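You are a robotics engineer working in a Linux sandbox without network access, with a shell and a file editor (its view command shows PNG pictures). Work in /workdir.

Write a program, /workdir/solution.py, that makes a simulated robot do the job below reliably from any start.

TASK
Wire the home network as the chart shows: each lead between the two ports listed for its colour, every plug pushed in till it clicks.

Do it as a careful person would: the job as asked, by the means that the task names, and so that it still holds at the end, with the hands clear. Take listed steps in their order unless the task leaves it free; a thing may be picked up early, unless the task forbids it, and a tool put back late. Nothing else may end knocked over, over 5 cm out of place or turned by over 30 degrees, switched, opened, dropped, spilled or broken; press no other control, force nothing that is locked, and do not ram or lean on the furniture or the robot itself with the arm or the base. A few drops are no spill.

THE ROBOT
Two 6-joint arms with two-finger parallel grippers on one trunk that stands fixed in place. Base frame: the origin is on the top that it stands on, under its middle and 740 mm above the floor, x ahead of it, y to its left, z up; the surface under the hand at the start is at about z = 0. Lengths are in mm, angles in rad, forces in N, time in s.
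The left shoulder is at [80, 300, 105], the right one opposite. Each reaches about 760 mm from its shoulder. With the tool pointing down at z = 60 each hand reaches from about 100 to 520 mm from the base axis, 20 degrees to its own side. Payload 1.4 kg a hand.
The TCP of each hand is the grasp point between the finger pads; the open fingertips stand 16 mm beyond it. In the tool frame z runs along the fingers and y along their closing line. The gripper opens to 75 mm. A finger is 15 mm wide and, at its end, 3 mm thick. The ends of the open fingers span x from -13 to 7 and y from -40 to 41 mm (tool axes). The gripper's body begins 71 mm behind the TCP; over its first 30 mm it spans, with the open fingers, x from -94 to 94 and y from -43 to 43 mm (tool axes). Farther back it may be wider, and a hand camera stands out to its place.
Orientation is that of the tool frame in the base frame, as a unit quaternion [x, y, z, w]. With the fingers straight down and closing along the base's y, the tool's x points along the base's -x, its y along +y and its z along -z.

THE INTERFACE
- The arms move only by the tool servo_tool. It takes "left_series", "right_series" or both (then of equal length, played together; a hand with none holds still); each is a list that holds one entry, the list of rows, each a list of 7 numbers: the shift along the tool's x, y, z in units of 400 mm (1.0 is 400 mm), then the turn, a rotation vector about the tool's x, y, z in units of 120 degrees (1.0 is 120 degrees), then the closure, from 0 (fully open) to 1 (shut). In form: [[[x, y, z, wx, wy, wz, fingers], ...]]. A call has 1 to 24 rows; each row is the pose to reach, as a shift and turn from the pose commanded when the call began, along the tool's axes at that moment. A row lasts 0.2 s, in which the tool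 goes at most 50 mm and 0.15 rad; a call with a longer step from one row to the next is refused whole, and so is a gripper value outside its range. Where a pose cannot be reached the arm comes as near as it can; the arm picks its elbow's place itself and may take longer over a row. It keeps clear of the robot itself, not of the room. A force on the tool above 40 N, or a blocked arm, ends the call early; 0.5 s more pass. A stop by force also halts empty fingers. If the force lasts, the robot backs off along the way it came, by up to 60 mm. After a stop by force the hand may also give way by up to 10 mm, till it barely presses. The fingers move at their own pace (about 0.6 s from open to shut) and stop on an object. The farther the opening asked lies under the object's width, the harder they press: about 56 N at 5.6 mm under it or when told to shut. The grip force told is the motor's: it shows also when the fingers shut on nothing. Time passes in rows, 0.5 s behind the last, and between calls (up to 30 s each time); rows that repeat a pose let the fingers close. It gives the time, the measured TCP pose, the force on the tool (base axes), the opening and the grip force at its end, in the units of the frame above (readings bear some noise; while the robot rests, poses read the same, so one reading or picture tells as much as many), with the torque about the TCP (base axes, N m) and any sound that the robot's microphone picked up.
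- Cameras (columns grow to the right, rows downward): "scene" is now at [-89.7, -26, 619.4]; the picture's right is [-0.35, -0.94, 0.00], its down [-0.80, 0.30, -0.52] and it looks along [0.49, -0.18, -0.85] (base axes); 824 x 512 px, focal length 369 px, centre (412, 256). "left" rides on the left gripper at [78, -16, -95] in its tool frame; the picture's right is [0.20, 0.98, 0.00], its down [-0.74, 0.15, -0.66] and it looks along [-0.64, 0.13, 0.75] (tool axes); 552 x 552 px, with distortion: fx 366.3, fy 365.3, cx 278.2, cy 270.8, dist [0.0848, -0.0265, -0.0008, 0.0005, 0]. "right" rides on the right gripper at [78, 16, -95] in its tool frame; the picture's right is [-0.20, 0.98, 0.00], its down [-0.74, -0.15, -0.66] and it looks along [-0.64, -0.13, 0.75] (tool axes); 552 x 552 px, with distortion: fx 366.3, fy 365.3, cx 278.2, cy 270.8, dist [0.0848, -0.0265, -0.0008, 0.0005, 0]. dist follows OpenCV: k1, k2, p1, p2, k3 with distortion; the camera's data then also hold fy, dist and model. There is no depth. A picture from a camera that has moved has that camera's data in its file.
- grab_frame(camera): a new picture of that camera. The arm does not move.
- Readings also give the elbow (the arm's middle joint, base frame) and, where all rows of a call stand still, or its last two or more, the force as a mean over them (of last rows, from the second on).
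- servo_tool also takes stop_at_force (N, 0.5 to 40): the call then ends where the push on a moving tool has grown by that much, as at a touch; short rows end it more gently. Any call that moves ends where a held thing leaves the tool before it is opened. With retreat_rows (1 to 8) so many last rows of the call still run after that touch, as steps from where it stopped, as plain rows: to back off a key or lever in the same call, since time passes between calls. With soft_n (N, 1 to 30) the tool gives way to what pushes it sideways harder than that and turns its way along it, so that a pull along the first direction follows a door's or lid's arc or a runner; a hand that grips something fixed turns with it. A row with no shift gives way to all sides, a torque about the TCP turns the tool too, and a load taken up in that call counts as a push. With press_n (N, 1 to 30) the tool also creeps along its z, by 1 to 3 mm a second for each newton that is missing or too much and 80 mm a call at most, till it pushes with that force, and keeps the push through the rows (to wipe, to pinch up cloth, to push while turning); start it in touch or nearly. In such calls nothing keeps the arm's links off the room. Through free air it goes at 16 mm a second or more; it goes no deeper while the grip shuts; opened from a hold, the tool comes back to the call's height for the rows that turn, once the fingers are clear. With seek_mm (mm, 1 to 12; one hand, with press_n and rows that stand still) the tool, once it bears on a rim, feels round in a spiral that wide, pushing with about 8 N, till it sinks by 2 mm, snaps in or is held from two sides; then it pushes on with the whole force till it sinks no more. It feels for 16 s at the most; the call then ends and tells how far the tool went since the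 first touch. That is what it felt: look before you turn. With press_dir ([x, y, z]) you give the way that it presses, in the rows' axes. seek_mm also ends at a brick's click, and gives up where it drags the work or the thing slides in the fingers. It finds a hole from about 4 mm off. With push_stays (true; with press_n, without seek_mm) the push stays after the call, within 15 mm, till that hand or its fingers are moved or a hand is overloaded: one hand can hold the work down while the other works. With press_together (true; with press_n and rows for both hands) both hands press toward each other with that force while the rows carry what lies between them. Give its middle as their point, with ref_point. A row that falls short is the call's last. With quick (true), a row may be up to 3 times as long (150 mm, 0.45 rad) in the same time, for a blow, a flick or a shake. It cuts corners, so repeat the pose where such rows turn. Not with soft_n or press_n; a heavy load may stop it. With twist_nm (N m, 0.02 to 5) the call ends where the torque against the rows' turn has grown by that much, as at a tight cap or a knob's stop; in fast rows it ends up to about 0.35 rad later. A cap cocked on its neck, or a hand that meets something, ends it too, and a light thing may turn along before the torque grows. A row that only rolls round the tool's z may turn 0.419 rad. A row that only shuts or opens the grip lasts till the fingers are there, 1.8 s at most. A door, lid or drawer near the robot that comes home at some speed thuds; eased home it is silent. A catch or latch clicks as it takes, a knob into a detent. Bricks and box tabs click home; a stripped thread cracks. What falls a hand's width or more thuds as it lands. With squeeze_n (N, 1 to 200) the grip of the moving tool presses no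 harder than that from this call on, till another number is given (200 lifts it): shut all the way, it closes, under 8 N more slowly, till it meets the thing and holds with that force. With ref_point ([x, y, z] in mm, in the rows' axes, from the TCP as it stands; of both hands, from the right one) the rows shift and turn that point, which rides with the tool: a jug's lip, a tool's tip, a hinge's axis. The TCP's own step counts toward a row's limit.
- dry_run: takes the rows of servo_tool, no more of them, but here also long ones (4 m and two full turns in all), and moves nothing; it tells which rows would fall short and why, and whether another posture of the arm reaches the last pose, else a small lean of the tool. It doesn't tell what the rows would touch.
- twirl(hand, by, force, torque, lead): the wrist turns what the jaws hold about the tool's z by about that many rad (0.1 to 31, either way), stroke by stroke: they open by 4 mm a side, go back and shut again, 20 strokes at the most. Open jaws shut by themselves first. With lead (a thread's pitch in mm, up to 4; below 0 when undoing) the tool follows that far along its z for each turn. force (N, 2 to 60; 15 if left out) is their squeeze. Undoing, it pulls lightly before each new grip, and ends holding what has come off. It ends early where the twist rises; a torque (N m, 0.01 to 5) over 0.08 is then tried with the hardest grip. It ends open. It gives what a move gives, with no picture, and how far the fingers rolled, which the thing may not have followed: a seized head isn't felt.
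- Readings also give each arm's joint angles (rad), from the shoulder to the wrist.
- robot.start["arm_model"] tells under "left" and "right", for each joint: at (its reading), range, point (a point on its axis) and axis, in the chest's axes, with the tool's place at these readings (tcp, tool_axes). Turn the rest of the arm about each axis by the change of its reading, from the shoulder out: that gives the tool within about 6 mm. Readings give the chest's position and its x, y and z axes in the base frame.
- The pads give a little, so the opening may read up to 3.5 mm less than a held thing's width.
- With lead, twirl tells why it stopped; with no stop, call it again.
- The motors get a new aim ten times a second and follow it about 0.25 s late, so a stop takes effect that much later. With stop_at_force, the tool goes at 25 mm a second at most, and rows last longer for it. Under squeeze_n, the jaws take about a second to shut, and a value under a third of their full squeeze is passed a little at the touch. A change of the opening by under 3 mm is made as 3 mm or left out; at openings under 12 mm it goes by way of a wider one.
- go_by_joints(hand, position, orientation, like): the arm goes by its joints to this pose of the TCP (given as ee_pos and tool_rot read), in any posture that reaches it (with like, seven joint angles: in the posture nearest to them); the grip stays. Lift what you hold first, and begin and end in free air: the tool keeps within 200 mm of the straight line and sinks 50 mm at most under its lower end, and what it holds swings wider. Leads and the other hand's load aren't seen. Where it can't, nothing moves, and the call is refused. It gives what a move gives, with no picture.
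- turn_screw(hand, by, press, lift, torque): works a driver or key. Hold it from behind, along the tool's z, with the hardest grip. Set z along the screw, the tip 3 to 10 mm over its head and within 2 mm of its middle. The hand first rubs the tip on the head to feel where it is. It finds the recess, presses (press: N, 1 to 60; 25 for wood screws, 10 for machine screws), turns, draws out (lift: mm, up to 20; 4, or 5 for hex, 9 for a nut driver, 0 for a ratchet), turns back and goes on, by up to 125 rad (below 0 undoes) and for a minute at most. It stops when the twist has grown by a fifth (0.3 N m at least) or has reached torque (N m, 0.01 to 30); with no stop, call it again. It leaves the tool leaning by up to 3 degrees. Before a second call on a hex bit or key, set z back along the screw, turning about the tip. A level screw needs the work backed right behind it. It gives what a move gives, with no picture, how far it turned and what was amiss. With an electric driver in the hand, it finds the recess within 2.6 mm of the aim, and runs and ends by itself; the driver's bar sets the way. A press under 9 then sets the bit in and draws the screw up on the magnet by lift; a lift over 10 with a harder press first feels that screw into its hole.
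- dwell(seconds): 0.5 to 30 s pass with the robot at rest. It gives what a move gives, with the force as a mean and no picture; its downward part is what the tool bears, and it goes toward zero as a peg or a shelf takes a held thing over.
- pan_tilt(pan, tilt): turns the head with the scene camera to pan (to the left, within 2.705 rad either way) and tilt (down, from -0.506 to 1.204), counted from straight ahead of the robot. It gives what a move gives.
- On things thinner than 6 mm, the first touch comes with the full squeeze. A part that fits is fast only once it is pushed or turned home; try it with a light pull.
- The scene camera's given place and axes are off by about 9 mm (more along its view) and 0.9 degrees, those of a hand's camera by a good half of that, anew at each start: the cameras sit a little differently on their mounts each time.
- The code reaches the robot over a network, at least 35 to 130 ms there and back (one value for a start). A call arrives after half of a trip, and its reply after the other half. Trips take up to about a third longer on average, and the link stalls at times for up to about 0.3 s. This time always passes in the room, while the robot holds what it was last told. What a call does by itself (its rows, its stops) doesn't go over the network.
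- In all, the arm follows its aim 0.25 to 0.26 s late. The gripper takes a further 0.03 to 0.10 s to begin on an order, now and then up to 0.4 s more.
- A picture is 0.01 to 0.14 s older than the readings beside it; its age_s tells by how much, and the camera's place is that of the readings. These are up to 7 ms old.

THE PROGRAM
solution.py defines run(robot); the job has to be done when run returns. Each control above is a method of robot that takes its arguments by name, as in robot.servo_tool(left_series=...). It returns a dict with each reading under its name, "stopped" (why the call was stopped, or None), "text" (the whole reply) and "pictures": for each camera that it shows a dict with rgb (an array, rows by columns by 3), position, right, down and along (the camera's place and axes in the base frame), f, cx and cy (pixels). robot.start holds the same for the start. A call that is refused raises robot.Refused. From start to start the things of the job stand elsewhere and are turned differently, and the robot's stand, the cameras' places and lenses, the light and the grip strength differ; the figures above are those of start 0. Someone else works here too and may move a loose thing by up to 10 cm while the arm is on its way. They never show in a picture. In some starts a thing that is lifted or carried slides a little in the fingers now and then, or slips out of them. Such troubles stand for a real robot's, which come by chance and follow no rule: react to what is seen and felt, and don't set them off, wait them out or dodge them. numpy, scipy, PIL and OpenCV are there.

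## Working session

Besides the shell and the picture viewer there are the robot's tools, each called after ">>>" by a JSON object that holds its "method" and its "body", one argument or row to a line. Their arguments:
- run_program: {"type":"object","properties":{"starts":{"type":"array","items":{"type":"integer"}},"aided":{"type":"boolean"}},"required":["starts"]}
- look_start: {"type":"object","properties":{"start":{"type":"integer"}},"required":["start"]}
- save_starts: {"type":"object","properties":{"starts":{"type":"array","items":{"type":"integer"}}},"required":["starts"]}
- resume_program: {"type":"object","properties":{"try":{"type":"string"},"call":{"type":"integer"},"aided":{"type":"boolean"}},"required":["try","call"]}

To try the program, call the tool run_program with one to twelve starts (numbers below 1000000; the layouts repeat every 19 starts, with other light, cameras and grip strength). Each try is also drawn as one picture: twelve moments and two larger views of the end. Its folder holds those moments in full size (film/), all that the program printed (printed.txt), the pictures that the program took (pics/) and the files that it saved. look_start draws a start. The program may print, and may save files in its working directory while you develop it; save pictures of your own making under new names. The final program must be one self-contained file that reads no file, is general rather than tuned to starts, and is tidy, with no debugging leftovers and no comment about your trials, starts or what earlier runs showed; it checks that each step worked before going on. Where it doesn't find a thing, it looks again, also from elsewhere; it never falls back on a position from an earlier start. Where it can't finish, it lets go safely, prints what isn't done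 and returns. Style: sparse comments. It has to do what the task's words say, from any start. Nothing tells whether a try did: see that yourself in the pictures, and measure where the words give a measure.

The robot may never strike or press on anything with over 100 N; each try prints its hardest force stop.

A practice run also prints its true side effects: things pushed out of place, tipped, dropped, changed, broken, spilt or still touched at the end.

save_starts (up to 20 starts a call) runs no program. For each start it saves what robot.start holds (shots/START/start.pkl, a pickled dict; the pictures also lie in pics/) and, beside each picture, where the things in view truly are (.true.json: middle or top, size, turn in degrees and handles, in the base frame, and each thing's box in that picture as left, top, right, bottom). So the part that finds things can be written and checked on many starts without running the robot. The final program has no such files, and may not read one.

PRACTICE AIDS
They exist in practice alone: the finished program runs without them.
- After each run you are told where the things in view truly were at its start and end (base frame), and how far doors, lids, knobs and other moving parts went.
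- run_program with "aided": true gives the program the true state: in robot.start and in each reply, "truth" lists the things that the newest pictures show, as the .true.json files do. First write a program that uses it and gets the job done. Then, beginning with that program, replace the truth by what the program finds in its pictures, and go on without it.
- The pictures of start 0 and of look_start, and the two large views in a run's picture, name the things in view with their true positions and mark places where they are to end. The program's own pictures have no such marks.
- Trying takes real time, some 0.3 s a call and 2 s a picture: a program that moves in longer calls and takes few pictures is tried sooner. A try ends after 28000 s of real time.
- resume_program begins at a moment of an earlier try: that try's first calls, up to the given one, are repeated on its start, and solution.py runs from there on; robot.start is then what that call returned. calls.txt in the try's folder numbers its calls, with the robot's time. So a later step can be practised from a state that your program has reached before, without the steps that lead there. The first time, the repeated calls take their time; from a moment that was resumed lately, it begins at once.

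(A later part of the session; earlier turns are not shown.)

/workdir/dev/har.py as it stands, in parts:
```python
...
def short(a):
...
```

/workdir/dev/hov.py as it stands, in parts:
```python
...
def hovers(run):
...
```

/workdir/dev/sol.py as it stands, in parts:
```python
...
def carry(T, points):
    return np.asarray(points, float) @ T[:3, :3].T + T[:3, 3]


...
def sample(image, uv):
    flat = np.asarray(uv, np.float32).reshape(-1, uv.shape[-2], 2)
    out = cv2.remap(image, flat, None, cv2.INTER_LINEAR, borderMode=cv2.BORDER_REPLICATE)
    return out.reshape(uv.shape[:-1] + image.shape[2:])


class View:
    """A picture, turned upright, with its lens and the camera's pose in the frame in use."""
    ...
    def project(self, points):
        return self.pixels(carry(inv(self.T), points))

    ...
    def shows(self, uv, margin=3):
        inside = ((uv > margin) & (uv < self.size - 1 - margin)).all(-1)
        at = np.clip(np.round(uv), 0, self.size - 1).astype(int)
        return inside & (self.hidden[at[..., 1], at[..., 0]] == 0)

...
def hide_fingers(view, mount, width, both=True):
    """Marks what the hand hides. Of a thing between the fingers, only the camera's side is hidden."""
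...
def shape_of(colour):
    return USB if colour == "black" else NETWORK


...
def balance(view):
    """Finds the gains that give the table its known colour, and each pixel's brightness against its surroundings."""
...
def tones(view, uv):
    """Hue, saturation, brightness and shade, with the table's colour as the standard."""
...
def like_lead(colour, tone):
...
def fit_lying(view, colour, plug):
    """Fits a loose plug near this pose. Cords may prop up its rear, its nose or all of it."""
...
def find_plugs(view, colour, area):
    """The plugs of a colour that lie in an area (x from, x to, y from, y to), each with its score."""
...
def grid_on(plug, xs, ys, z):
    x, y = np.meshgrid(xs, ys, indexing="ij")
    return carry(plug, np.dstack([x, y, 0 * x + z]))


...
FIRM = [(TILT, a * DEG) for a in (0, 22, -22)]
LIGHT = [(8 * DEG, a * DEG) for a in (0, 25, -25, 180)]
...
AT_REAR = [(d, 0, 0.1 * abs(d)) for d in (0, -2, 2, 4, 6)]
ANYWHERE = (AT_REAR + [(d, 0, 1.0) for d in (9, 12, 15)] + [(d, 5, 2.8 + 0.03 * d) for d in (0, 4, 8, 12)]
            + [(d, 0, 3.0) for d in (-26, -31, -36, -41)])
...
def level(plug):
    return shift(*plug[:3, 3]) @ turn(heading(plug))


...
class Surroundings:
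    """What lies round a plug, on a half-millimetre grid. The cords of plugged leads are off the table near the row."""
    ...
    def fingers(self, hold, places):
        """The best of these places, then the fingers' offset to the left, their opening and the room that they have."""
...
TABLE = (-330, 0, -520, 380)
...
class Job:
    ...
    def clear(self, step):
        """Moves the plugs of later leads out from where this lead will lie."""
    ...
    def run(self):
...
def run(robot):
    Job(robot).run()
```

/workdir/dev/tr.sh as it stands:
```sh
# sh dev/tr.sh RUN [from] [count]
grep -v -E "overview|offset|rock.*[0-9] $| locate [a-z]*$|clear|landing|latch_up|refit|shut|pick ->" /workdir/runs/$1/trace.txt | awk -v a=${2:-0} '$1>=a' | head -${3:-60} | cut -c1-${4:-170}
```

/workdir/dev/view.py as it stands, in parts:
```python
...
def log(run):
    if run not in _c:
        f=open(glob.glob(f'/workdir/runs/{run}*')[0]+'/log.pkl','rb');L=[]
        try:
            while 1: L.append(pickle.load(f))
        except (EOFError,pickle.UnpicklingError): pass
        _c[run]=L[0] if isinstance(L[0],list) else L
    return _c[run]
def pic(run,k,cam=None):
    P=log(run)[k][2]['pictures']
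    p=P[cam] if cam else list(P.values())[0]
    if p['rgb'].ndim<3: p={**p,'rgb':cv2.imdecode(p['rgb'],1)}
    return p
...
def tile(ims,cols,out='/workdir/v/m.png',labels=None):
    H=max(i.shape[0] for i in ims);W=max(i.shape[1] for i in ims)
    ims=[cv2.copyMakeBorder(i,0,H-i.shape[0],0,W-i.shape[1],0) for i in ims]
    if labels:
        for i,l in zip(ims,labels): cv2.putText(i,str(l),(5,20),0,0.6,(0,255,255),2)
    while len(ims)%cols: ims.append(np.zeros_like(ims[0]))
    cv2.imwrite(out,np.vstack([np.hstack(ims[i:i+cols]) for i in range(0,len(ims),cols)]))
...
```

```bash
cd /workdir/dev; cat > sur.py <<'E'
# python3 sur.py RUN:k ... : surroundings masks
from hov import *
ims=[];lab=[]
for a in sys.argv[1:]:
    run,*ks=a.split(':')
    for k,c,P,v in hovers(run):
        if ks and str(k) not in ks: continue
        B,h=fit_lying(v,c,P)
        S=Surroundings(v,c,B,set(os.environ.get('PL','').split()))
        xs, ys = np.arange(-100, 20, 0.5), np.arange(-40, 40.1, 0.5)
        pts=grid_on(level(B),xs,ys,3-shape_of(c).rest)
        im=np.clip(sample(v.rgb,v.project(pts)),0,255)[::-1,::-1,::-1].astype(np.uint8)
        m=np.dstack([S.own*200,S.low*130,S.high*255])[::-1,::-1].astype(np.uint8)
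        print(run,k,c,short(B),short(h),short(S.fingers(FIRM[0],AT_REAR)),short(S.fingers(LIGHT[0],AT_REAR)),short(S.fingers(FIRM[0],ANYWHERE)))
        ims.append(cv2.resize(np.hstack([im,m]),None,fx=1.3,fy=1.3));lab.append(f'{run[9:]}:{k}')
tile(ims[:12],3,labels=lab)
E
grep -B1 -E "fingers -> \(.*,(-[0-9.]+|0\.[0-9]+|1\.[0-9]+)\)" ../runs/033_start{8,27,3}/trace.txt | grep -v "^--" | cut -c14-170 | head -70
```

```text
tart8/trace.txt- 743  180   pick R black <-140.3 -328.1 0.9 | -26 2 1> (0.52,0.00)
tart8/trace.txt: 753  180    fingers -> (4,0,-2.25,22.30,1.16) 
tart8/trace.txt- 934  286   pick R black <-208.3 -328.6 4.8 | 117 0 -0> (0.52,-0.38)
tart8/trace.txt: 945  286    fingers -> (0,0,-1.50,13.80,-1.70) 
tart8/trace.txt-2613  345   pick L yellow <-2.6 245.4 7.3 | 9 -2 1> (0.52,0.00)
tart8/trace.txt:2617  345    fingers -> (4,0,-3.25,18.30,-1.22) 
tart8/trace.txt-2649  764   pick L yellow <-20.8 229.7 7.0 | -2 -2 1> (0.52,0.00)
tart8/trace.txt:2653  764    fingers -> (6,0,-1.25,15.30,-0.41) 
tart8/trace.txt-2686  791   pick L yellow <-23.6 231.2 6.7 | 0 -1 1> (0.52,0.00)
tart8/trace.txt:2690  791    fingers -> (4,0,-1.50,14.80,-1.22) 
tart8/trace.txt-2724  818   pick L yellow <-25.8 231.9 6.5 | -1 -1 1> (0.52,0.00)
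tart8/trace.txt:2728  818    fingers -> (4,0,-1.50,14.80,-1.22) 
tart8/trace.txt-2760  845   pick L yellow <-25.7 230.2 6.5 | -1 -1 1> (0.52,0.00)
tart8/trace.txt:2764  845    fingers -> (4,0,-1.25,14.30,-1.22) 
tart8/trace.txt-2798  872   pick L yellow <-75.0 224.5 6.9 | -1 -1 0> (0.52,0.00)
tart8/trace.txt:2802  872    fingers -> (0,0,-1.50,13.80,-1.22) 
tart8/trace.txt-2836  899   pick L yellow <-86.9 185.7 4.9 | -1 2 0> (0.52,0.00)
tart8/trace.txt:2840  899    fingers -> (0,0,-2.00,15.80,-0.75) 
tart8/trace.txt-2870  926   pick L yellow <-90.8 136.6 5.0 | -5 -1 1> (0.52,0.00)
tart8/trace.txt:2874  926    fingers -> (0,0,-3.25,18.30,-0.75) 
tart8/trace.txt-2904  953   pick L yellow <-91.4 113.1 4.8 | -5 -1 0> (0.52,0.00)
tart8/trace.txt:2908  953    fingers -> (0,0,-3.00,18.80,-0.75) 
tart8/trace.txt-2944  980   pick L yellow <-89.4 85.5 5.1 | -10 -1 0> (0.52,0.00)
tart8/trace.txt:2948  980    fingers -> (0,0,-3.25,18.30,-0.75) 
tart8/trace.txt-2984 1007   pick L yellow <-89.9 59.6 5.1 | -17 -2 1> (0.52,0.00)
tart8/trace.txt:2988 1007    fingers -> (0,0,-3.25,18.30,-1.22) 
tart8/trace.txt-3070 1068   pick L yellow <-96.0 244.8 5.9 | 61 0 1> (0.52,0.00)
tart8/trace.txt:3074 1068    fingers -> (6,0,2.00,20.80,1.62) 
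tart27/trace.txt- 374   93   pick L orange <-79.1 133.1 5.5 | 24 -2 0> (0.52,0.00)
tart27/trace.txt: 384   93    fingers -> (4,0,-3.25,18.30,-0.75) 
tart27/trace.txt- 441  134   pick L orange <-80.3 133.2 4.0 | 23 -2 -0> (0.52,0.00)
tart27/trace.txt: 445  134    fingers -> (0,0,-2.50,19.80,0.69) 
tart27/trace.txt- 575  188   pick L orange <-79.2 144.6 4.9 | 26 -2 0> (0.52,0.00)
tart27/trace.txt: 585  188    fingers -> (4,0,-3.25,18.30,-0.80) 
tart27/trace.txt- 635  220   pick L orange <-73.1 147.1 4.9 | 24 -2 1> (0.52,0.00)
tart27/trace.txt: 645  220    fingers -> (0,0,-3.50,17.80,-1.22) 
tart27/trace.txt- 694  248   pick L orange <-67.3 144.0 4.4 | 21 -2 -1> (0.52,0.00)
tart27/trace.txt: 698  248    fingers -> (0,0,-3.00,18.80,-0.27) 
tart27/trace.txt- 745  276   pick L orange <-65.0 139.0 4.4 | 20 -3 0> (0.52,0.00)
tart27/trace.txt: 749  276    fingers -> (0,0,-2.00,20.80,1.64) 
tart27/trace.txt-1087  410   pick R black <-140.2 -327.0 1.0 | -23 2 3> (0.52,0.00)
tart27/trace.txt:1097  410    fingers -> (4,0,-2.25,22.30,1.16) 
tart27/trace.txt-1183  449   pick R black <-139.6 -326.8 0.0 | -23 2 3> (0.52,0.00)
tart27/trace.txt:1193  449    fingers -> (4,0,-2.25,22.30,1.16) 
tart27/trace.txt-1253  472    pick R black <-137.1 -325.8 2.6 | -27 3 0> (0.14,0.00) ANY
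tart27/trace.txt:1263  472     fingers -> (0,0,-2.25,22.30,1.16) 
tart27/trace.txt-1544  496   pick R black <-136.3 -326.0 2.1 | -27 2 -0> (0.52,0.00)
tart27/trace.txt:1554  496    fingers -> (4,0,-1.75,21.30,1.16) COVERED
tart27/trace.txt-1696  635   pick R black <-167.1 -332.7 -1.0 | 18 3 3> (0.52,0.00)
tart27/trace.txt:1700  635    fingers -> (6,0,2.75,21.30,0.21) 
tart27/trace.txt-3475  724   pick L yellow <-2.8 246.1 7.0 | 12 -4 1> (0.52,0.00)
tart27/trace.txt:3479  724    fingers -> (4,0,-3.25,18.30,-1.22) 
tart27/trace.txt-3553 1054   pick L yellow <-2.6 246.8 7.8 | 10 -3 1> (0.52,0.00)
tart27/trace.txt:3557 1054    fingers -> (4,0,-3.25,18.30,-1.22) 
tart27/trace.txt-3668 1114   pick L yellow <-25.2 237.3 6.3 | -1 -3 1> (0.52,0.00)
tart27/trace.txt:3672 1114    fingers -> (4,0,-2.75,17.30,-1.22) 
tart27/trace.txt-3706 1144   pick L yellow <-29.1 237.3 6.4 | -0 -3 1> (0.52,0.00)
tart27/trace.txt:3710 1144    fingers -> (4,0,-2.50,16.80,-1.22) 
tart27/trace.txt-3743 1173   pick L yellow <-32.2 236.7 6.4 | -1 -3 1> (0.52,0.00)
tart27/trace.txt:3747 1173    fingers -> (4,0,-2.50,16.80,-1.22) 
tart27/trace.txt-3781 1202   pick L yellow <-37.0 236.2 5.8 | -0 -3 1> (0.52,0.00)
tart27/trace.txt:3785 1202    fingers -> (4,0,-2.25,16.30,-1.22) 
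tart27/trace.txt-3818 1231   pick L yellow <-42.5 236.9 6.0 | 1 -3 0> (0.52,0.00)
tart27/trace.txt:3822 1231    fingers -> (4,0,-2.25,16.30,-1.22) 
tart27/trace.txt-3855 1260   pick L yellow <-77.1 227.9 4.8 | -1 -3 1> (0.52,0.00)
tart27/trace.txt:3859 1260    fingers -> (0,0,-2.50,15.80,-1.22) 
tart27/trace.txt-3888 1289   pick L yellow <-83.7 191.0 4.2 | -1 -1 1> (0.52,0.00)
tart27/trace.txt:3892 1289    fingers -> (0,0,-2.75,17.30,-0.75) 
tart27/trace.txt-3930 1317   pick L yellow <-85.8 148.6 4.7 | -5 -2 -0> (0.52,0.00)
tart27/trace.txt:3934 1317    fingers -> (-2,0,-3.00,18.80,-0.80) 
```

```bash
cd /workdir/dev; python3 sur.py 033_start3:240:329 033_start8:2615:2651:2800:2872:2986:745:936 033_start27:376:443:637
```

```text
033_start3 240 orange <-18.6 78.6 6.7 | -6 -1 -0> 58/60 (0,0,-2.25,20.30,1.16) (0,0,-2.25,20.30,1.16) (0,0,-2.25,20.30,1.16)
033_start3 329 orange <-15.4 76.1 4.7 | -8 -3 -1> 57/57 (0,0,-2.25,20.30,1.16) (0,0,-2.25,20.30,1.16) (8,5,0.00,24.80,5.46)
033_start8 745 black <-138.5 -330.7 -1.0 | -29 2 -1> 33/47 (4,0,-2.25,22.30,1.16) (0,0,-2.25,22.30,1.16) (-41,0,-0.50,27.80,5.50)
033_start8 2615 yellow <-3.4 244.9 6.9 | 9 -3 -0> 52/53 (0,0,0.00,24.80,5.46) (0,0,0.00,24.80,5.46) (0,0,0.00,24.80,5.46)
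033_start8 2651 yellow <-21.2 229.5 6.3 | -2 -2 0> 53/53 (0,0,0.25,24.30,4.98) (0,0,0.25,24.30,4.98) (0,0,0.25,24.30,4.98)
033_start8 2800 yellow <-75.1 224.3 5.6 | -1 -1 -0> 53/53 (0,0,-0.50,21.80,3.55) (0,0,-0.50,21.80,3.55) (0,0,-0.50,21.80,3.55)
033_start8 2872 yellow <-91.9 136.2 5.2 | -5 -1 0> 53/53 (0,0,-0.50,23.80,4.41) (0,0,-0.50,23.80,4.51) (0,0,-0.50,23.80,4.41)
033_start8 2986 yellow <-90.4 59.4 4.8 | -17 -2 0> 53/53 (0,0,0.00,24.80,5.46) (0,0,0.00,24.80,5.46) (0,0,0.00,24.80,5.46)
033_start27 376 orange <-78.7 132.5 4.3 | 25 -3 -1> 37/53 (4,0,-3.25,18.30,-0.75) (0,0,-3.25,18.30,-0.75) (-36,0,-1.25,15.30,3.55)
033_start27 443 orange <-79.9 132.8 3.5 | 23 -3 -1> 52/53 (0,0,-2.50,19.80,0.69) (0,0,-2.50,19.80,0.69) (0,0,-2.50,19.80,0.69)
033_start27 637 orange <-74.8 145.5 5.3 | 24 -3 -1> 41/53 (0,0,-3.50,17.80,-1.22) (2,0,-3.25,18.30,-0.75) (-41,0,-1.75,16.30,3.55)
```

View /workdir/v/m.png

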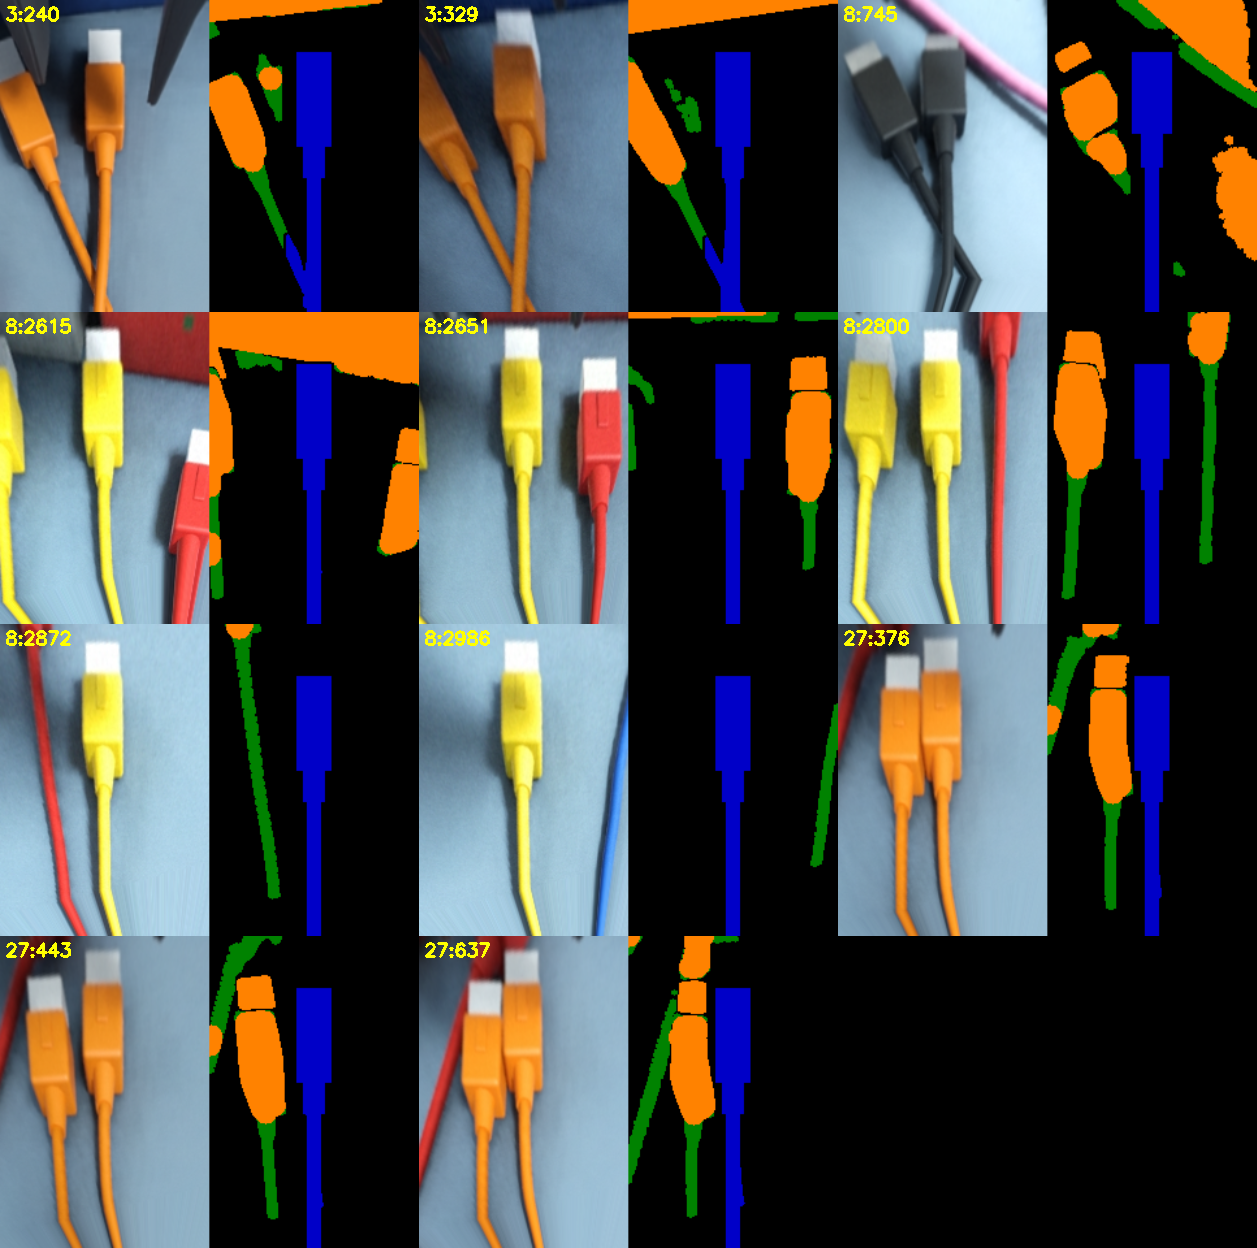

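```bash
cd /workdir/dev; PL=orange python3 sur.py 033_start8:2615:2651:2800:2872:2986;  PL=black python3 sur.py 033_start8:2615:2651:2800:2872:2986
```

```text
033_start8 2615 yellow <-3.4 244.9 6.9 | 9 -3 -0> 52/53 (0,0,0.00,24.80,5.46) (0,0,0.00,24.80,5.46) (0,0,0.00,24.80,5.46)
033_start8 2651 yellow <-21.2 229.5 6.3 | -2 -2 0> 53/53 (0,0,0.25,24.30,4.98) (0,0,0.25,24.30,4.98) (0,0,0.25,24.30,4.98)
033_start8 2800 yellow <-75.1 224.3 5.6 | -1 -1 -0> 53/53 (0,0,-0.50,21.80,3.55) (0,0,-0.50,21.80,3.55) (0,0,-0.50,21.80,3.55)
033_start8 2872 yellow <-91.9 136.2 5.2 | -5 -1 0> 53/53 (0,0,-0.50,23.80,4.41) (0,0,-0.50,23.80,4.51) (0,0,-0.50,23.80,4.41)
033_start8 2986 yellow <-90.4 59.4 4.8 | -17 -2 0> 53/53 (0,0,0.00,24.80,5.46) (0,0,0.00,24.80,5.46) (0,0,0.00,24.80,5.46)
033_start8 2615 yellow <-3.4 244.9 6.9 | 9 -3 -0> 52/53 (4,0,-3.25,18.30,-1.22) (0,0,-3.25,18.30,-1.22) (-41,0,-0.25,17.30,5.46)
033_start8 2651 yellow <-21.2 229.5 6.3 | -2 -2 0> 53/53 (6,0,-1.25,15.30,-0.41) (2,0,-1.25,15.30,-0.41) (-41,0,0.75,15.30,3.93)
033_start8 2800 yellow <-75.1 224.3 5.6 | -1 -1 -0> 53/53 (0,0,-1.50,13.80,-1.22) (0,0,-1.25,14.30,-1.22) (-36,0,0.00,16.80,5.46)
033_start8 2872 yellow <-91.9 136.2 5.2 | -5 -1 0> 53/53 (0,0,-3.25,18.30,-0.75) (0,0,-3.25,18.30,-0.75) (-31,0,-0.75,15.30,4.03)
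033_start8 2986 yellow <-90.4 59.4 4.8 | -17 -2 0> 53/53 (0,0,-3.25,18.30,-1.22) (2,0,-3.25,18.30,-0.75) (15,0,1.25,27.30,5.46)
```

```bash
cd /workdir; sh dev/tr.sh 033_start8 720 40 200; sh dev/tr.sh 033_start27 1080 70 200
```

```text
 743  180   locate -> (<-134.8 -297.7 3.8 | -1 -1 0>,<-140.3 -328.1 0.9 | -26 2 1>) 
 743  180   pick R black <-140.3 -328.1 0.9 | -26 2 1> (0.52,0.00)
 753  180    fingers -> (4,0,-2.25,22.30,1.16) 
 765  260   plug_in R backup USB
 773  268    rock R backup USB 12 5 2 -> True -264.0
 776  273    rock R backup USB 18 6.10 3 4 -> True -400.0
 777  277    rock R backup USB 24 6.10 3 7 -> True -453.0
 778  281    rock R backup USB 24 6.10 3 11 -> True -463.0 snap
 781  286  plug_end black 1 False
 934  286   locate -> (<-208.3 -328.6 4.8 | 117 0 -0>) 
 934  286   pick R black <-208.3 -328.6 4.8 | 117 0 -0> (0.52,-0.38)
 945  286    fingers -> (0,0,-1.50,13.80,-1.70) 
 945  286   pick MISHAP no room for the fingers
 945  286   move_plug black <-208.3 -328.6 4.8 | 117 0 -0> None <-45.0 -382.1 4.5 | 35 0 0>
 948  286    pick R black <-208.3 -328.6 4.8 | 117 0 -0> (0.52,0.00) ANY
 959  286     fingers -> (-31,0,1.50,13.80,2.52) 
 964  345    pick MISHAP the grip missed
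 964  345   move_plug MISHAP the grip missed
 964  345  plug_end MISHAP the grip missed
 964  345  inspect (black)
 975  345   shortfall black backup USB -> 0.00 k=967
 978  345   shortfall black server USB -> None k=967
 978  345  plug_end black 1 True
1123  345   locate MISHAP no plug in sight
1123  345  plug_end MISHAP no plug in sight
1123  345  inspect (black)
1134  345   shortfall black backup USB -> 0.00 k=1125
1137  345   shortfall black server USB -> None k=1125
1137  345  plug_end black 1 False
1211  345   locate MISHAP no plug in sight
1211  345  plug_end MISHAP no plug in sight
1211  345  inspect (black)
1222  345   shortfall black backup USB -> 0.00 k=1213
1225  345   shortfall black server USB -> None k=1213
1225  345  plug_end black 1 False
1300  345   locate MISHAP no plug in sight
1300  345  plug_end MISHAP no plug in sight
1300  345  inspect (black)
1310  345   shortfall black backup USB -> 0.00 k=1302
1313  345   shortfall black server USB -> None k=1302
1087  410   locate -> (<-133.0 -298.2 2.5 | -2 -1 -0>,<-140.2 -327.0 1.0 | -23 2 3>) 
1087  410   pick R black <-140.2 -327.0 1.0 | -23 2 3> (0.52,0.00)
1097  410    fingers -> (4,0,-2.25,22.30,1.16) 
1105  449   pick MISHAP the grip missed
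1105  449  plug_end MISHAP the grip missed
1105  449  inspect (black)
1118  449   shortfall black backup USB -> None k=1107
1121  449   shortfall black server USB -> 0.00 k=1107
1121  449  plug_end black 1 False
1183  449   locate -> (<-133.7 -297.4 2.9 | -1 -1 -0>,<-139.6 -326.8 0.0 | -23 2 3>) 
1183  449   pick R black <-139.6 -326.8 0.0 | -23 2 3> (0.52,0.00)
1193  449    fingers -> (4,0,-2.25,22.30,1.16) 
1201  472   pick MISHAP the grip missed
1201  472  plug_end MISHAP the grip missed
1201  472  inspect (black)
1214  472   shortfall black backup USB -> None k=1203
1217  472   shortfall black server USB -> 0.00 k=1203
1217  472  plug_end black 1 True
1250  472   locate -> (<-132.1 -297.3 2.9 | -2 -0 -0>,<-137.1 -325.8 2.6 | -27 3 0>) 
1250  472   move_plug black <-137.1 -325.8 2.6 | -27 3 0> <-132.1 -297.3 2.9 | -2 -0 -0> <-137.1 -350.8 4.5 | 0 0 0>
1253  472    pick R black <-137.1 -325.8 2.6 | -27 3 0> (0.14,0.00) ANY
1263  472     fingers -> (0,0,-2.25,22.30,1.16) 
1271  496    pick MISHAP the grip missed
1271  496   move_plug MISHAP the grip missed
1271  496  plug_end MISHAP the grip missed
1271  496  inspect (black)
1284  496   shortfall black backup USB -> None k=1273
1287  496   shortfall black server USB -> 0.00 k=1273
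1287  496  plug_end black 1 False
1544  496   locate -> (<-130.8 -296.6 1.6 | -0 -1 1>,<-136.3 -326.0 2.1 | -27 2 -0>) 
1544  496   pick R black <-136.3 -326.0 2.1 | -27 2 -0> (0.52,0.00)
1554  496    fingers -> (4,0,-1.75,21.30,1.16) COVERED
1566  552   plug_in R backup USB
1581  566    rock R backup USB 12 5 2 -> True -320.0
1590  577    rock R backup USB 12 5 2 -> True -302.0
1596  584    rock R backup USB 12 5 2 -> True -297.0
1602  590    rock R backup USB 12 5 2 -> True -309.0
1608  597    rock R backup USB 12 5 2 -> True -294.0
1610  597   plug_in MISHAP the plug missed its port
1610  597  plug_end MISHAP the plug missed its port
1610  597  put_down R
1611  600   lay R <-60.0 -466.4 4.5 | -1 0 0>
1614  605  put_down -> <-60.0 -466.4 4.5 | -1 0 0> 
1614  605  inspect (black)
1631  605   shortfall black backup USB -> None k=1616
1634  605   shortfall black server USB -> 0.00 k=1616
1634  605  plug_end black 1 False
1655  605   locate -> (<-180.2 -320.1 0.5 | 89 2 10>,<-66.4 -453.7 7.9 | -4 -1 2>) 
1655  605   move_plug black <-66.4 -453.7 7.9 | -4 -1 2> <-180.2 -320.1 0.5 | 89 2 10> <-200.0 -602.1 4.5 | -81 0 0>
1658  605    pick R black <-66.4 -453.7 7.9 | -4 -1 2> (0.52,0.00) ANY
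1662  605     fingers -> (6,0,0.00,26.80,5.26) 
1673  630    lay R <-244.0 -488.0 4.5 | -81 0 0>
1676  635  plug_end black 1 False
1696  635   locate -> (<-167.1 -332.7 -1.0 | 18 3 3>,<-246.3 -477.5 -2.0 | -73 3 3>) 
1696  635   pick R black <-167.1 -332.7 -1.0 | 18 3 3> (0.52,0.00)
1700  635    fingers -> (6,0,2.75,21.30,0.21) 
1700  635   pick MISHAP no room for the fingers
1700  635   move_plug black <-167.1 -332.7 -1.0 | 18 3 3> <-246.3 -477.5 -2.0 | -73 3 3> <-167.1 -307.7 4.5 | 0 0 0>
1703  635    pick R black <-167.1 -332.7 -1.0 | 18 3 3> (0.52,0.00) ANY
1713  635     fingers -> (0,5,0.00,26.80,5.46) 
1724  660    lay R <-168.0 -304.0 4.5 | 0 0 0>
1727  665  plug_end black 1 False
1740  665   locate -> (<-178.1 -305.8 1.6 | 2 2 -1>,<-239.5 -404.7 0.8 | -66 -1 1>) 
1740  665   pick R black <-178.1 -305.8 1.6 | 2 2 -1> (0.52,0.00)
1744  665    fingers -> (0,0,0.00,26.80,5.46) 
1755  681   plug_in R server USB
1763  689    rock R server USB 12 5 2 -> True -255.0
1769  696    rock R server USB 12 5 2 -> True -253.0
1775  704    rock R server USB 12 5 2 -> True -255.0
1781  711    rock R server USB 12 5 2 -> True -238.0
```

```bash
cd /workdir; awk '($1>=1087 && $1<=1105)||($1>=1544&&$1<=1610)||($1>=1740&&$1<=1800)' runs/033_start27/trace.txt | cut -c1-150; cd dev; python3 ov2.py 033_start27 4 200 330 1089 1100 1557 1561 1568 1574 1579 1585 1747 1751 1757 1765
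```

```text
1087  410   locate -> (<-133.0 -298.2 2.5 | -2 -1 -0>,<-140.2 -327.0 1.0 | -23 2 3>) 
1087  410   landing black backup USB <-133.0 -298.2 2.5 | -2 -1 -0> -> (<-156.2 -275.5 2.5 | 93 0 0>,True) 
1087  410   pick R black <-140.2 -327.0 1.0 | -23 2 3> (0.52,0.00)
1097  410    fingers -> (4,0,-2.25,22.30,1.16) 
1102  410    latch_up -> 0.22 
1103  446    shut R -> None w 0.0
1105  449   pick MISHAP the grip missed
1105  449  plug_end MISHAP the grip missed
1105  449  inspect (black)
1544  496   locate -> (<-130.8 -296.6 1.6 | -0 -1 1>,<-136.3 -326.0 2.1 | -27 2 -0>) 
1544  496   landing black backup USB <-130.8 -296.6 1.6 | -0 -1 1> -> (<-153.7 -274.5 1.6 | 92 0 0>,True) 
1544  496   pick R black <-136.3 -326.0 2.1 | -27 2 -0> (0.52,0.00)
1554  496    fingers -> (4,0,-1.75,21.30,1.16) COVERED
1559  496    latch_up -> 1.06 
1560  546    shut R -> None w 14.7
1564  546    refit R -> 0.32 held <27.2 -0.1 -2.1 | 0 1 -0>
1564  546    latch_up -> 2.40 
1564  546   pick -> 0 
1566  552   plug_in R backup USB
1571  552    refit R -> 0.25 held <26.8 -0.1 -3.4 | 0 1 -0>
1574  552    offset R backup USB -> [-10.69 0.95 -5.58] 
1577  552    offset R backup USB -> [-11.54 1.34 -1.88] 
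1580  552    offset R backup USB -> [-12.21 -0.76 -0.01] 
1581  566    rock R backup USB 12 5 2 -> True -320.0
1583  566    offset R backup USB -> [-11.77 -0.53 -0.23] 
1586  566    offset R backup USB -> [-11.98 -0.63 -1.72] 
1589  566    offset R backup USB -> [-9.99 1.07 -0.43] 
1590  577    rock R backup USB 12 5 2 -> True -302.0
1592  577    offset R backup USB -> [-8.42 0.71 -0.63] 
1595  577    offset R backup USB -> [-9.07 0.39 -0.23] 
1596  584    rock R backup USB 12 5 2 -> True -297.0
1598  584    offset R backup USB -> [-8.57 0.40 -0.46] 
1601  584    offset R backup USB -> [-8.74 0.34 -0.26] 
1602  590    rock R backup USB 12 5 2 -> True -309.0
1604  590    offset R backup USB -> [-7.97 0.61 -0.51] 
1607  590    offset R backup USB -> [-9.11 0.14 0.03] 
1608  597    rock R backup USB 12 5 2 -> True -294.0
1610  597    offset R backup USB -> [-8.43 0.32 -0.38] 
1610  597   plug_in MISHAP the plug missed its port
1610  597  plug_end MISHAP the plug missed its port
1610  597  put_down R
1740  665   locate -> (<-178.1 -305.8 1.6 | 2 2 -1>,<-239.5 -404.7 0.8 | -66 -1 1>) 
1740  665   landing black server USB <-239.5 -404.7 0.8 | -66 -1 1> -> (<-299.4 -368.2 0.8 | 162 0 0>,False) 
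1740  665   pick R black <-178.1 -305.8 1.6 | 2 2 -1> (0.52,0.00)
1744  665    fingers -> (0,0,0.00,26.80,5.46) 
1748  665    latch_up -> 0.26 
1749  676    shut R -> None w 14.7
1753  676    refit R -> 0.13 held <37.4 -0.5 1.3 | 0 -1 0>
1753  676    latch_up -> 0.34 
1753  676   pick -> 0 
1755  681   plug_in R server USB
1759  681    refit R -> 0.71 held <37.1 -0.5 1.6 | 1 -2 0>
1762  681    offset R server USB -> [2.45 -0.76 1.13] 
1763  689    rock R server USB 12 5 2 -> True -255.0
1765  689    offset R server USB -> [2.39 -0.83 1.27] 
1768  689    offset R server USB -> [2.33 -0.54 0.91] 
1769  696    rock R server USB 12 5 2 -> True -253.0
1771  696    offset R server USB -> [2.58 -0.56 0.52] 
1774  696    offset R server USB -> [2.75 2.37 2.12] 
1775  704    rock R server USB 12 5 2 -> True -255.0
1777  704    offset R server USB -> [2.66 2.32 2.03] 
1780  704    offset R server USB -> [3.47 -0.40 -0.84] 
1781  711    rock R server USB 12 5 2 -> True -238.0
1783  711    offset R server USB -> [5.81 -0.39 -0.35] 
1784  715    rock R server USB 18 6.10 3 4 -> True -376.0
1785  720    rock R server USB 24 6.10 3 7 -> True -413.0 snap
1788  724  plug_end black 1 False
1788  724   locate black
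```

View /workdir/v/m.png

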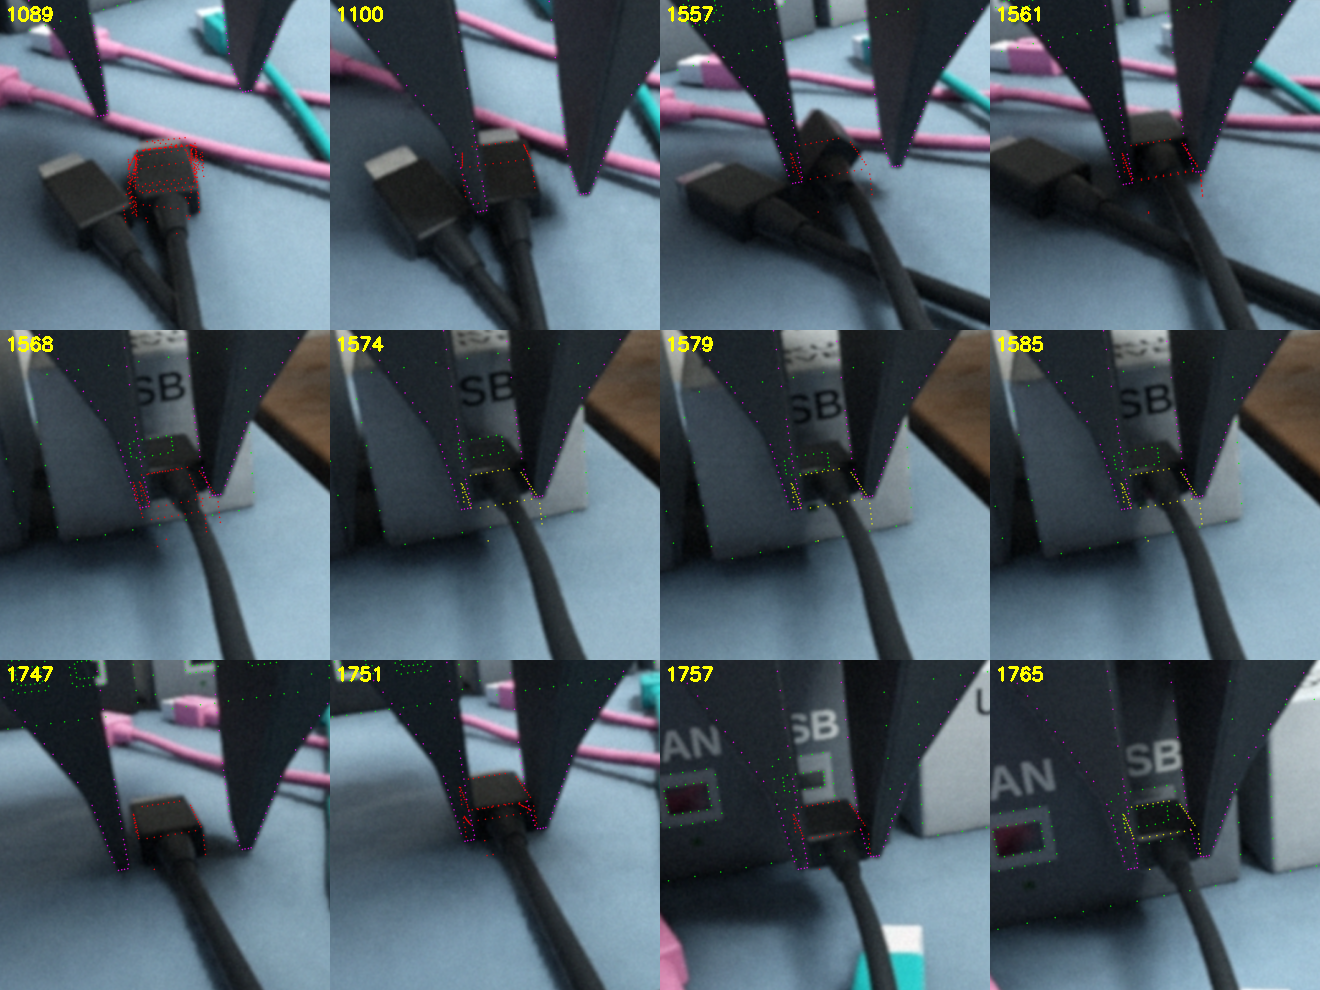

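```bash
cd /workdir/dev; python3 - <<'E'
from view import *
L=log('033_start8');print([k for k in range(780,1125) if L[k][0]=='grab_frame'])
L=log('033_start27');print([k for k in range(1786,1990) if L[k][0]=='grab_frame'])
E
python3 view.py 033_start8 4 0.6 783-800 934-1010
```

```text
[783, 812, 832, 861, 864, 875, 900, 908, 923, 937, 947, 951, 967, 980, 993, 1011, 1029, 1032, 1050, 1058, 1077, 1081, 1097, 1107]
[1790, 1794, 1813, 1820, 1823, 1840, 1860, 1871, 1899, 1910, 1923, 1942, 1958, 1977]
```

View /workdir/v/m.png

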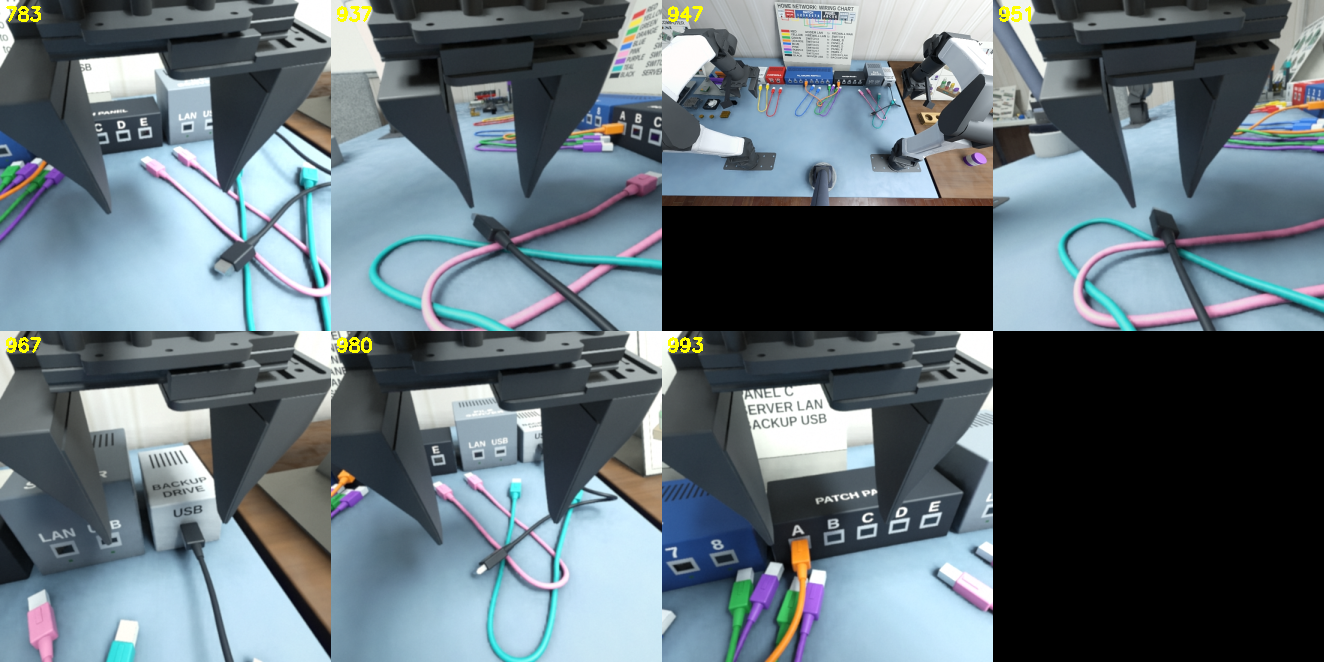

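```bash
cd /workdir/dev; cat > fb.py <<'E'
# python3 fb.py colour RUN:k:k...  : find_plugs candidates
from hov import *
import time
def getview(run,k):
    L=log(run);n=next(e[2] for e in L[k:k+3] if e[0]=='note' and e[1]==k)
    v=View(pic(run,k));v.T=n['T'];hide_fingers(v,n['mount'],n['width']);balance(v);return v
if __name__=='__main__':
  c=sys.argv[1];ims=[];lab=[]
  ps=sol.plug_scores;ff=sol.fit_plug;S=[]
  def ps2(*a):
    r=ps(*a)
    if len(r)<200: S.append('s%.2f@%s'%(r.max(),np.round(a[2][r.argmax()]*[1,1,1,57.3])[[0,1,3]].astype(int)))
    return r
  def ff2(*a):
    r=ff(*a);S.append(short(r[2]));return r
  sol.plug_scores=ps2;sol.fit_plug=ff2
  for a in sys.argv[2:]:
    run,*ks=a.split(':')
    for k in map(int,ks):
        try: v=getview(run,k)
        except StopIteration: continue
        x,y,_=v.T[:3,3];S.clear();t=time.process_time()
        F=sol.find_plugs(v,c,(max(x + 15, TABLE[0]), x + 270, max(y - 170, TABLE[2]), min(y + 170, TABLE[3])))
        print(run,k,'%.2fs'%(time.process_time()-t),[(round(s,2),short(T)) for s,T in F],' '.join(S) if os.environ.get('V') else '')
        im=np.clip(v.rgb[:,:,::-1],0,255).astype(np.uint8).copy()
        for s,T in F:
            u=v.project(carry(T,[(0,0,0),(-37,0,0)])).astype(int);cv2.arrowedLine(im,tuple(u[1]),tuple(u[0]),(0,255,0) if s>.5 else (0,200,255) if s>.22 else (0,0,255),1)
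        ims.append(cv2.resize(im[130:],None,fx=.6,fy=.6,interpolation=cv2.INTER_AREA));lab.append(k)
  tile(ims[:16],4,labels=lab)
E
V=1 python3 fb.py black 033_start8:783:812:832:980:1011:1032:1050:1058 033_start27:1790:1794:1813:1823:1840:1860:1871:1899
```

```text
033_start8 783 0.05s [(np.float64(0.36), '<-206.4 -328.0 4.5 | 120 0 0>')] s0.75@[-206 -328  120] 21/46 s0.78@[-204 -329  117] 14/46 s0.60@[-202 -333  117] 13/46
033_start8 812 0.07s [(np.float64(0.31), '<-205.6 -333.9 4.5 | 120 0 0>')] s0.63@[-208 -328  120] 20/46 s0.63@[-208 -328  120] 20/46 s0.71@[-206 -333  120] 20/46 s0.71@[-206 -333  120] 20/46
033_start8 832 0.05s [(np.float64(0.18), '<-204.6 -328.3 4.5 | 117 0 0>')] s0.80@[-205 -328  117] 14/46 s0.80@[-205 -328  117] 14/46 s0.65@[-203 -331  117] 15/46
033_start8 980 0.05s [(np.float64(0.14), '<-207.1 -332.3 4.5 | 126 0 0>')] s0.49@[-207 -332  126] 14/46 s0.49@[-207 -332  126] 14/46 s0.34@[-204 -344  129]
033_start8 1011 0.05s [(np.float64(0.14), '<-206.6 -332.3 4.5 | 126 0 0>')] s0.50@[-207 -332  126] 15/46 s0.50@[-207 -332  126] 15/46 s0.20@[-165 -352   12]
033_start8 1032 0.02s [] s0.21@[  16 -161   -3] s0.14@[   3 -164  -18]
033_start8 1050 0.02s [] s0.32@[-204 -330  120] s0.27@[-210 -364 -156]
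033_start8 1058 0.06s [(np.float64(0.24), '<4.9 -219.4 4.5 | -69 0 0>')] s0.57@[  20 -203  -12] s0.51@[  19 -183   15] s0.40@[ -10 -159   93] s0.47@[  12 -206  -18] s0.53@[   5 -219  -69] 15/36 s0.40@[ -10 -159   93]
033_start27 1790 0.11s [(np.float64(0.16), '<-181.7 -354.1 4.5 | -156 0 0>')] s0.40@[-175 -355 -147] s0.34@[-266 -521 -183] s0.30@[-126 -324   21] s0.41@[-257 -513  171] s0.34@[-206 -527  -12] s0.30@[-201 -527  -12] s0.40@[-180 -357 -150] s0.41@[-170 -339  138] s0.41@[-204 -515  171] s0.47@[-182 -354 -156] 17/46 s0.21@[-171 -470  144] s0.23@[-155 -329  171]
033_start27 1794 0.10s [] s0.42@[-128 -445   54] s0.32@[-158 -493 -129] s0.35@[-159 -492 -132] s0.35@[-156 -499 -123] s0.21@[ -91 -410  -81] s0.21@[ -90 -379  -60] s0.30@[-114 -327   21] s0.21@[-149 -370  159] s0.29@[-177 -351 -159] s0.36@[-107 -324   21] s0.40@[-131 -447   60]
033_start27 1813 0.12s [(np.float64(0.33), '<-177.2 -350.6 4.1 | -159 0 -0>')] s0.51@[-176 -353 -156] 22/46 s0.27@[-170 -470  144] s0.25@[-166 -477  156] s0.25@[-130 -331   27] s0.34@[-259 -523 -180] s0.44@[-248 -514  171] s0.38@[-165 -340  132] s0.25@[-162 -337 -177] s0.60@[-173 -350 -159] 20/46 s0.18@[ -82 -366  -45] s0.39@[-237 -514  171] s0.20@[-151 -371  164]
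033_start27 1823 0.10s [] s0.39@[-129 -446   57] s0.29@[-166 -488 -144] s0.20@[-159 -327  165] s0.26@[-154 -494 -126] s0.23@[ -98 -401  -84] s0.39@[-130 -447   60] s0.15@[-157 -504 -123] s0.16@[-112 -387  -36] s0.23@[-110 -327   21] s0.25@[-171 -350 -159] s0.16@[ -88 -384  -63]
033_start27 1840 0.12s [(np.float64(0.29), '<6.8 -373.3 4.5 | -60 0 0>'), (np.float64(0.15), '<7.4 -306.0 4.5 | 61 0 0>')] s0.50@[  19 -337   15] s0.48@[  18 -337   15] s0.45@[  15 -400  -12] s0.49@[   7 -373  -60] 21/46 s0.48@[  10 -346    9] s0.39@[  13 -391    0] s0.39@[  15 -356   48] s0.50@[  11 -348   57] s0.54@[   8 -305   60] 12/46 s0.30@[-102 -395  -81] s0.23@[  -2 -342   18] s0.50@[  19 -400  -12]
033_start27 1860 0.13s [(np.float64(0.24), '<-168.0 -348.7 4.5 | -162 0 0>'), (np.float64(0.14), '<-165.2 -343.5 4.5 | 140 0 0>')] s0.50@[-164 -344  138] 11/46 s0.53@[-168 -349 -162] 19/46 s0.31@[-131 -449   60] s0.52@[-164 -343  138] 12/46 s0.48@[-165 -348 -162] 14/46 s0.38@[-165 -351  150] s0.20@[ -90 -341   -9] s0.28@[-112 -329   24] s0.25@[-122 -384  -45] s0.23@[-154 -484 -132] s0.24@[-124 -323  129] s0.13@[-120 -429 -123]
033_start27 1871 0.17s [(np.float64(0.16), '<-14.5 -214.0 4.5 | -96 0 0>'), (np.float64(0.14), '<-5.4 -190.3 4.5 | -18 0 0>')] s0.47@[  -9 -214  -90] 12/46 s0.64@[ -16 -214  -99] 13/46 s0.64@[ -16 -214  -99] 13/46 s0.53@[ -11 -167   93] 11/46 s0.52@[ -34 -172  123] 5/46 s0.44@[  15 -231  -48] s0.66@[ -14 -214  -96] 12/46 s0.45@[ -41 -170  132] 6/46 s0.48@[  -5 -190  -18] 8/47 s0.31@[  20 -173   12] s0.45@[  14 -232  -49] s0.26@[-103 -411  -84]
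033_start27 1899 0.01s [] s0.10@[-110 -337  108]
```

View /workdir/v/m.png

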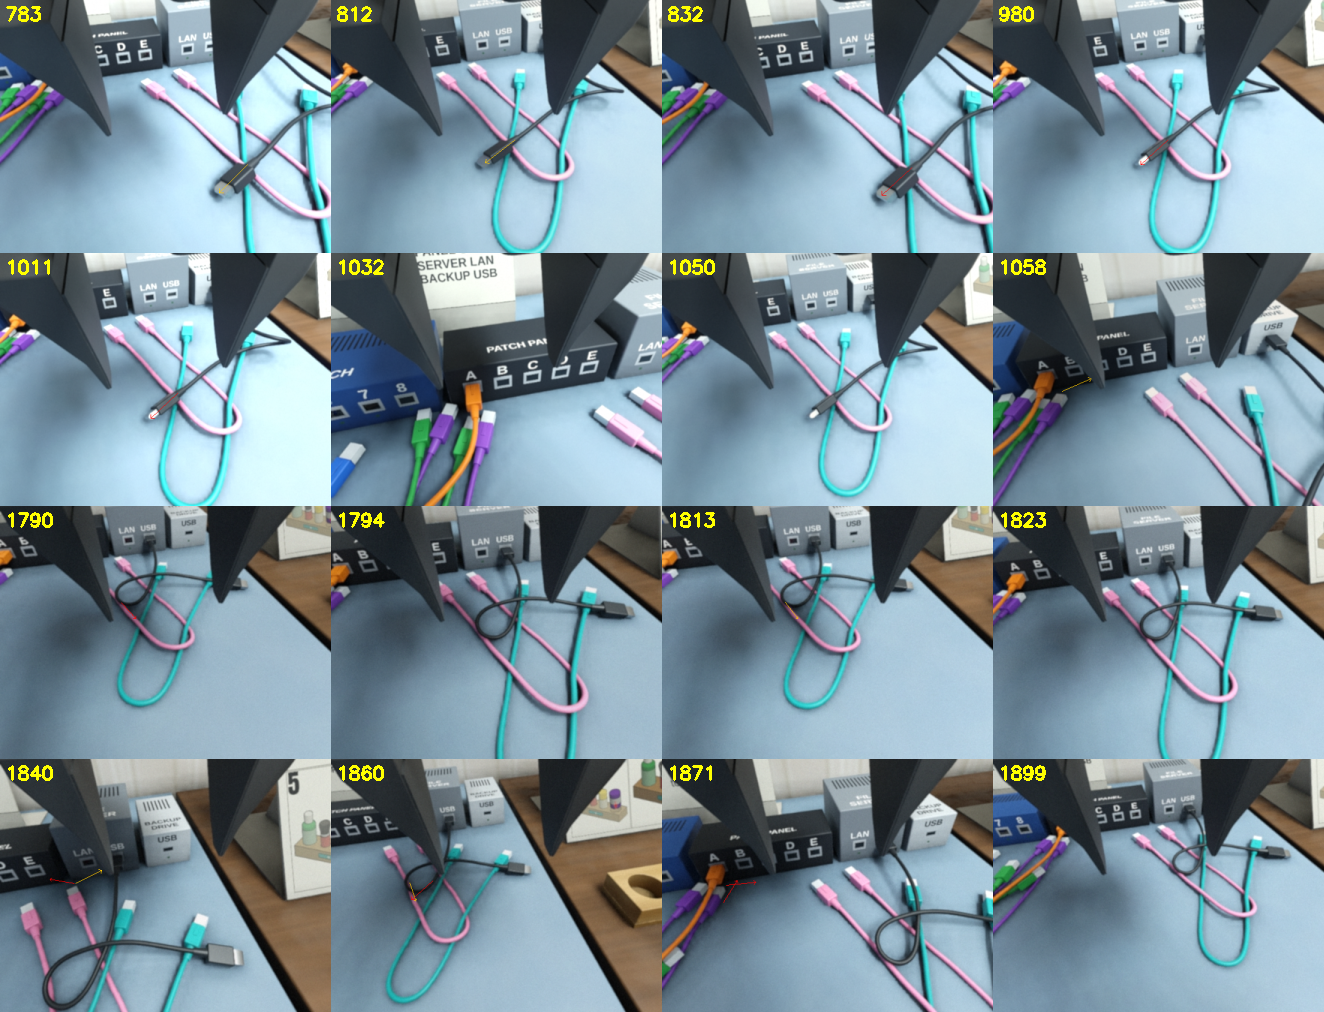

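```bash
cd /workdir/dev; cat > t1.py <<'E'
from fb import *
ims=[]
for run,k in [('033_start27',1794),('033_start27',1840),('033_start8',783),('033_start8',980)]:
    v=getview(run,k)
    x, y = np.meshgrid(np.arange(-300,20, 1.), np.arange(-600,-250, 1.), indexing="ij")
    uv=v.project(np.dstack([x,y,0*x+4.5]))
    m=like_lead('black',tones(v,uv))*v.shows(uv)
    im=np.clip(sample(v.rgb,uv),0,255)[::-1,::-1,::-1].astype(np.uint8)
    im[:,269]=(0,0,255)
    ims+=[im,np.dstack([m[::-1,::-1]*255]*3).astype(np.uint8)]
tile(ims,4)
E
python3 t1.py
```

```text
(no output)
```

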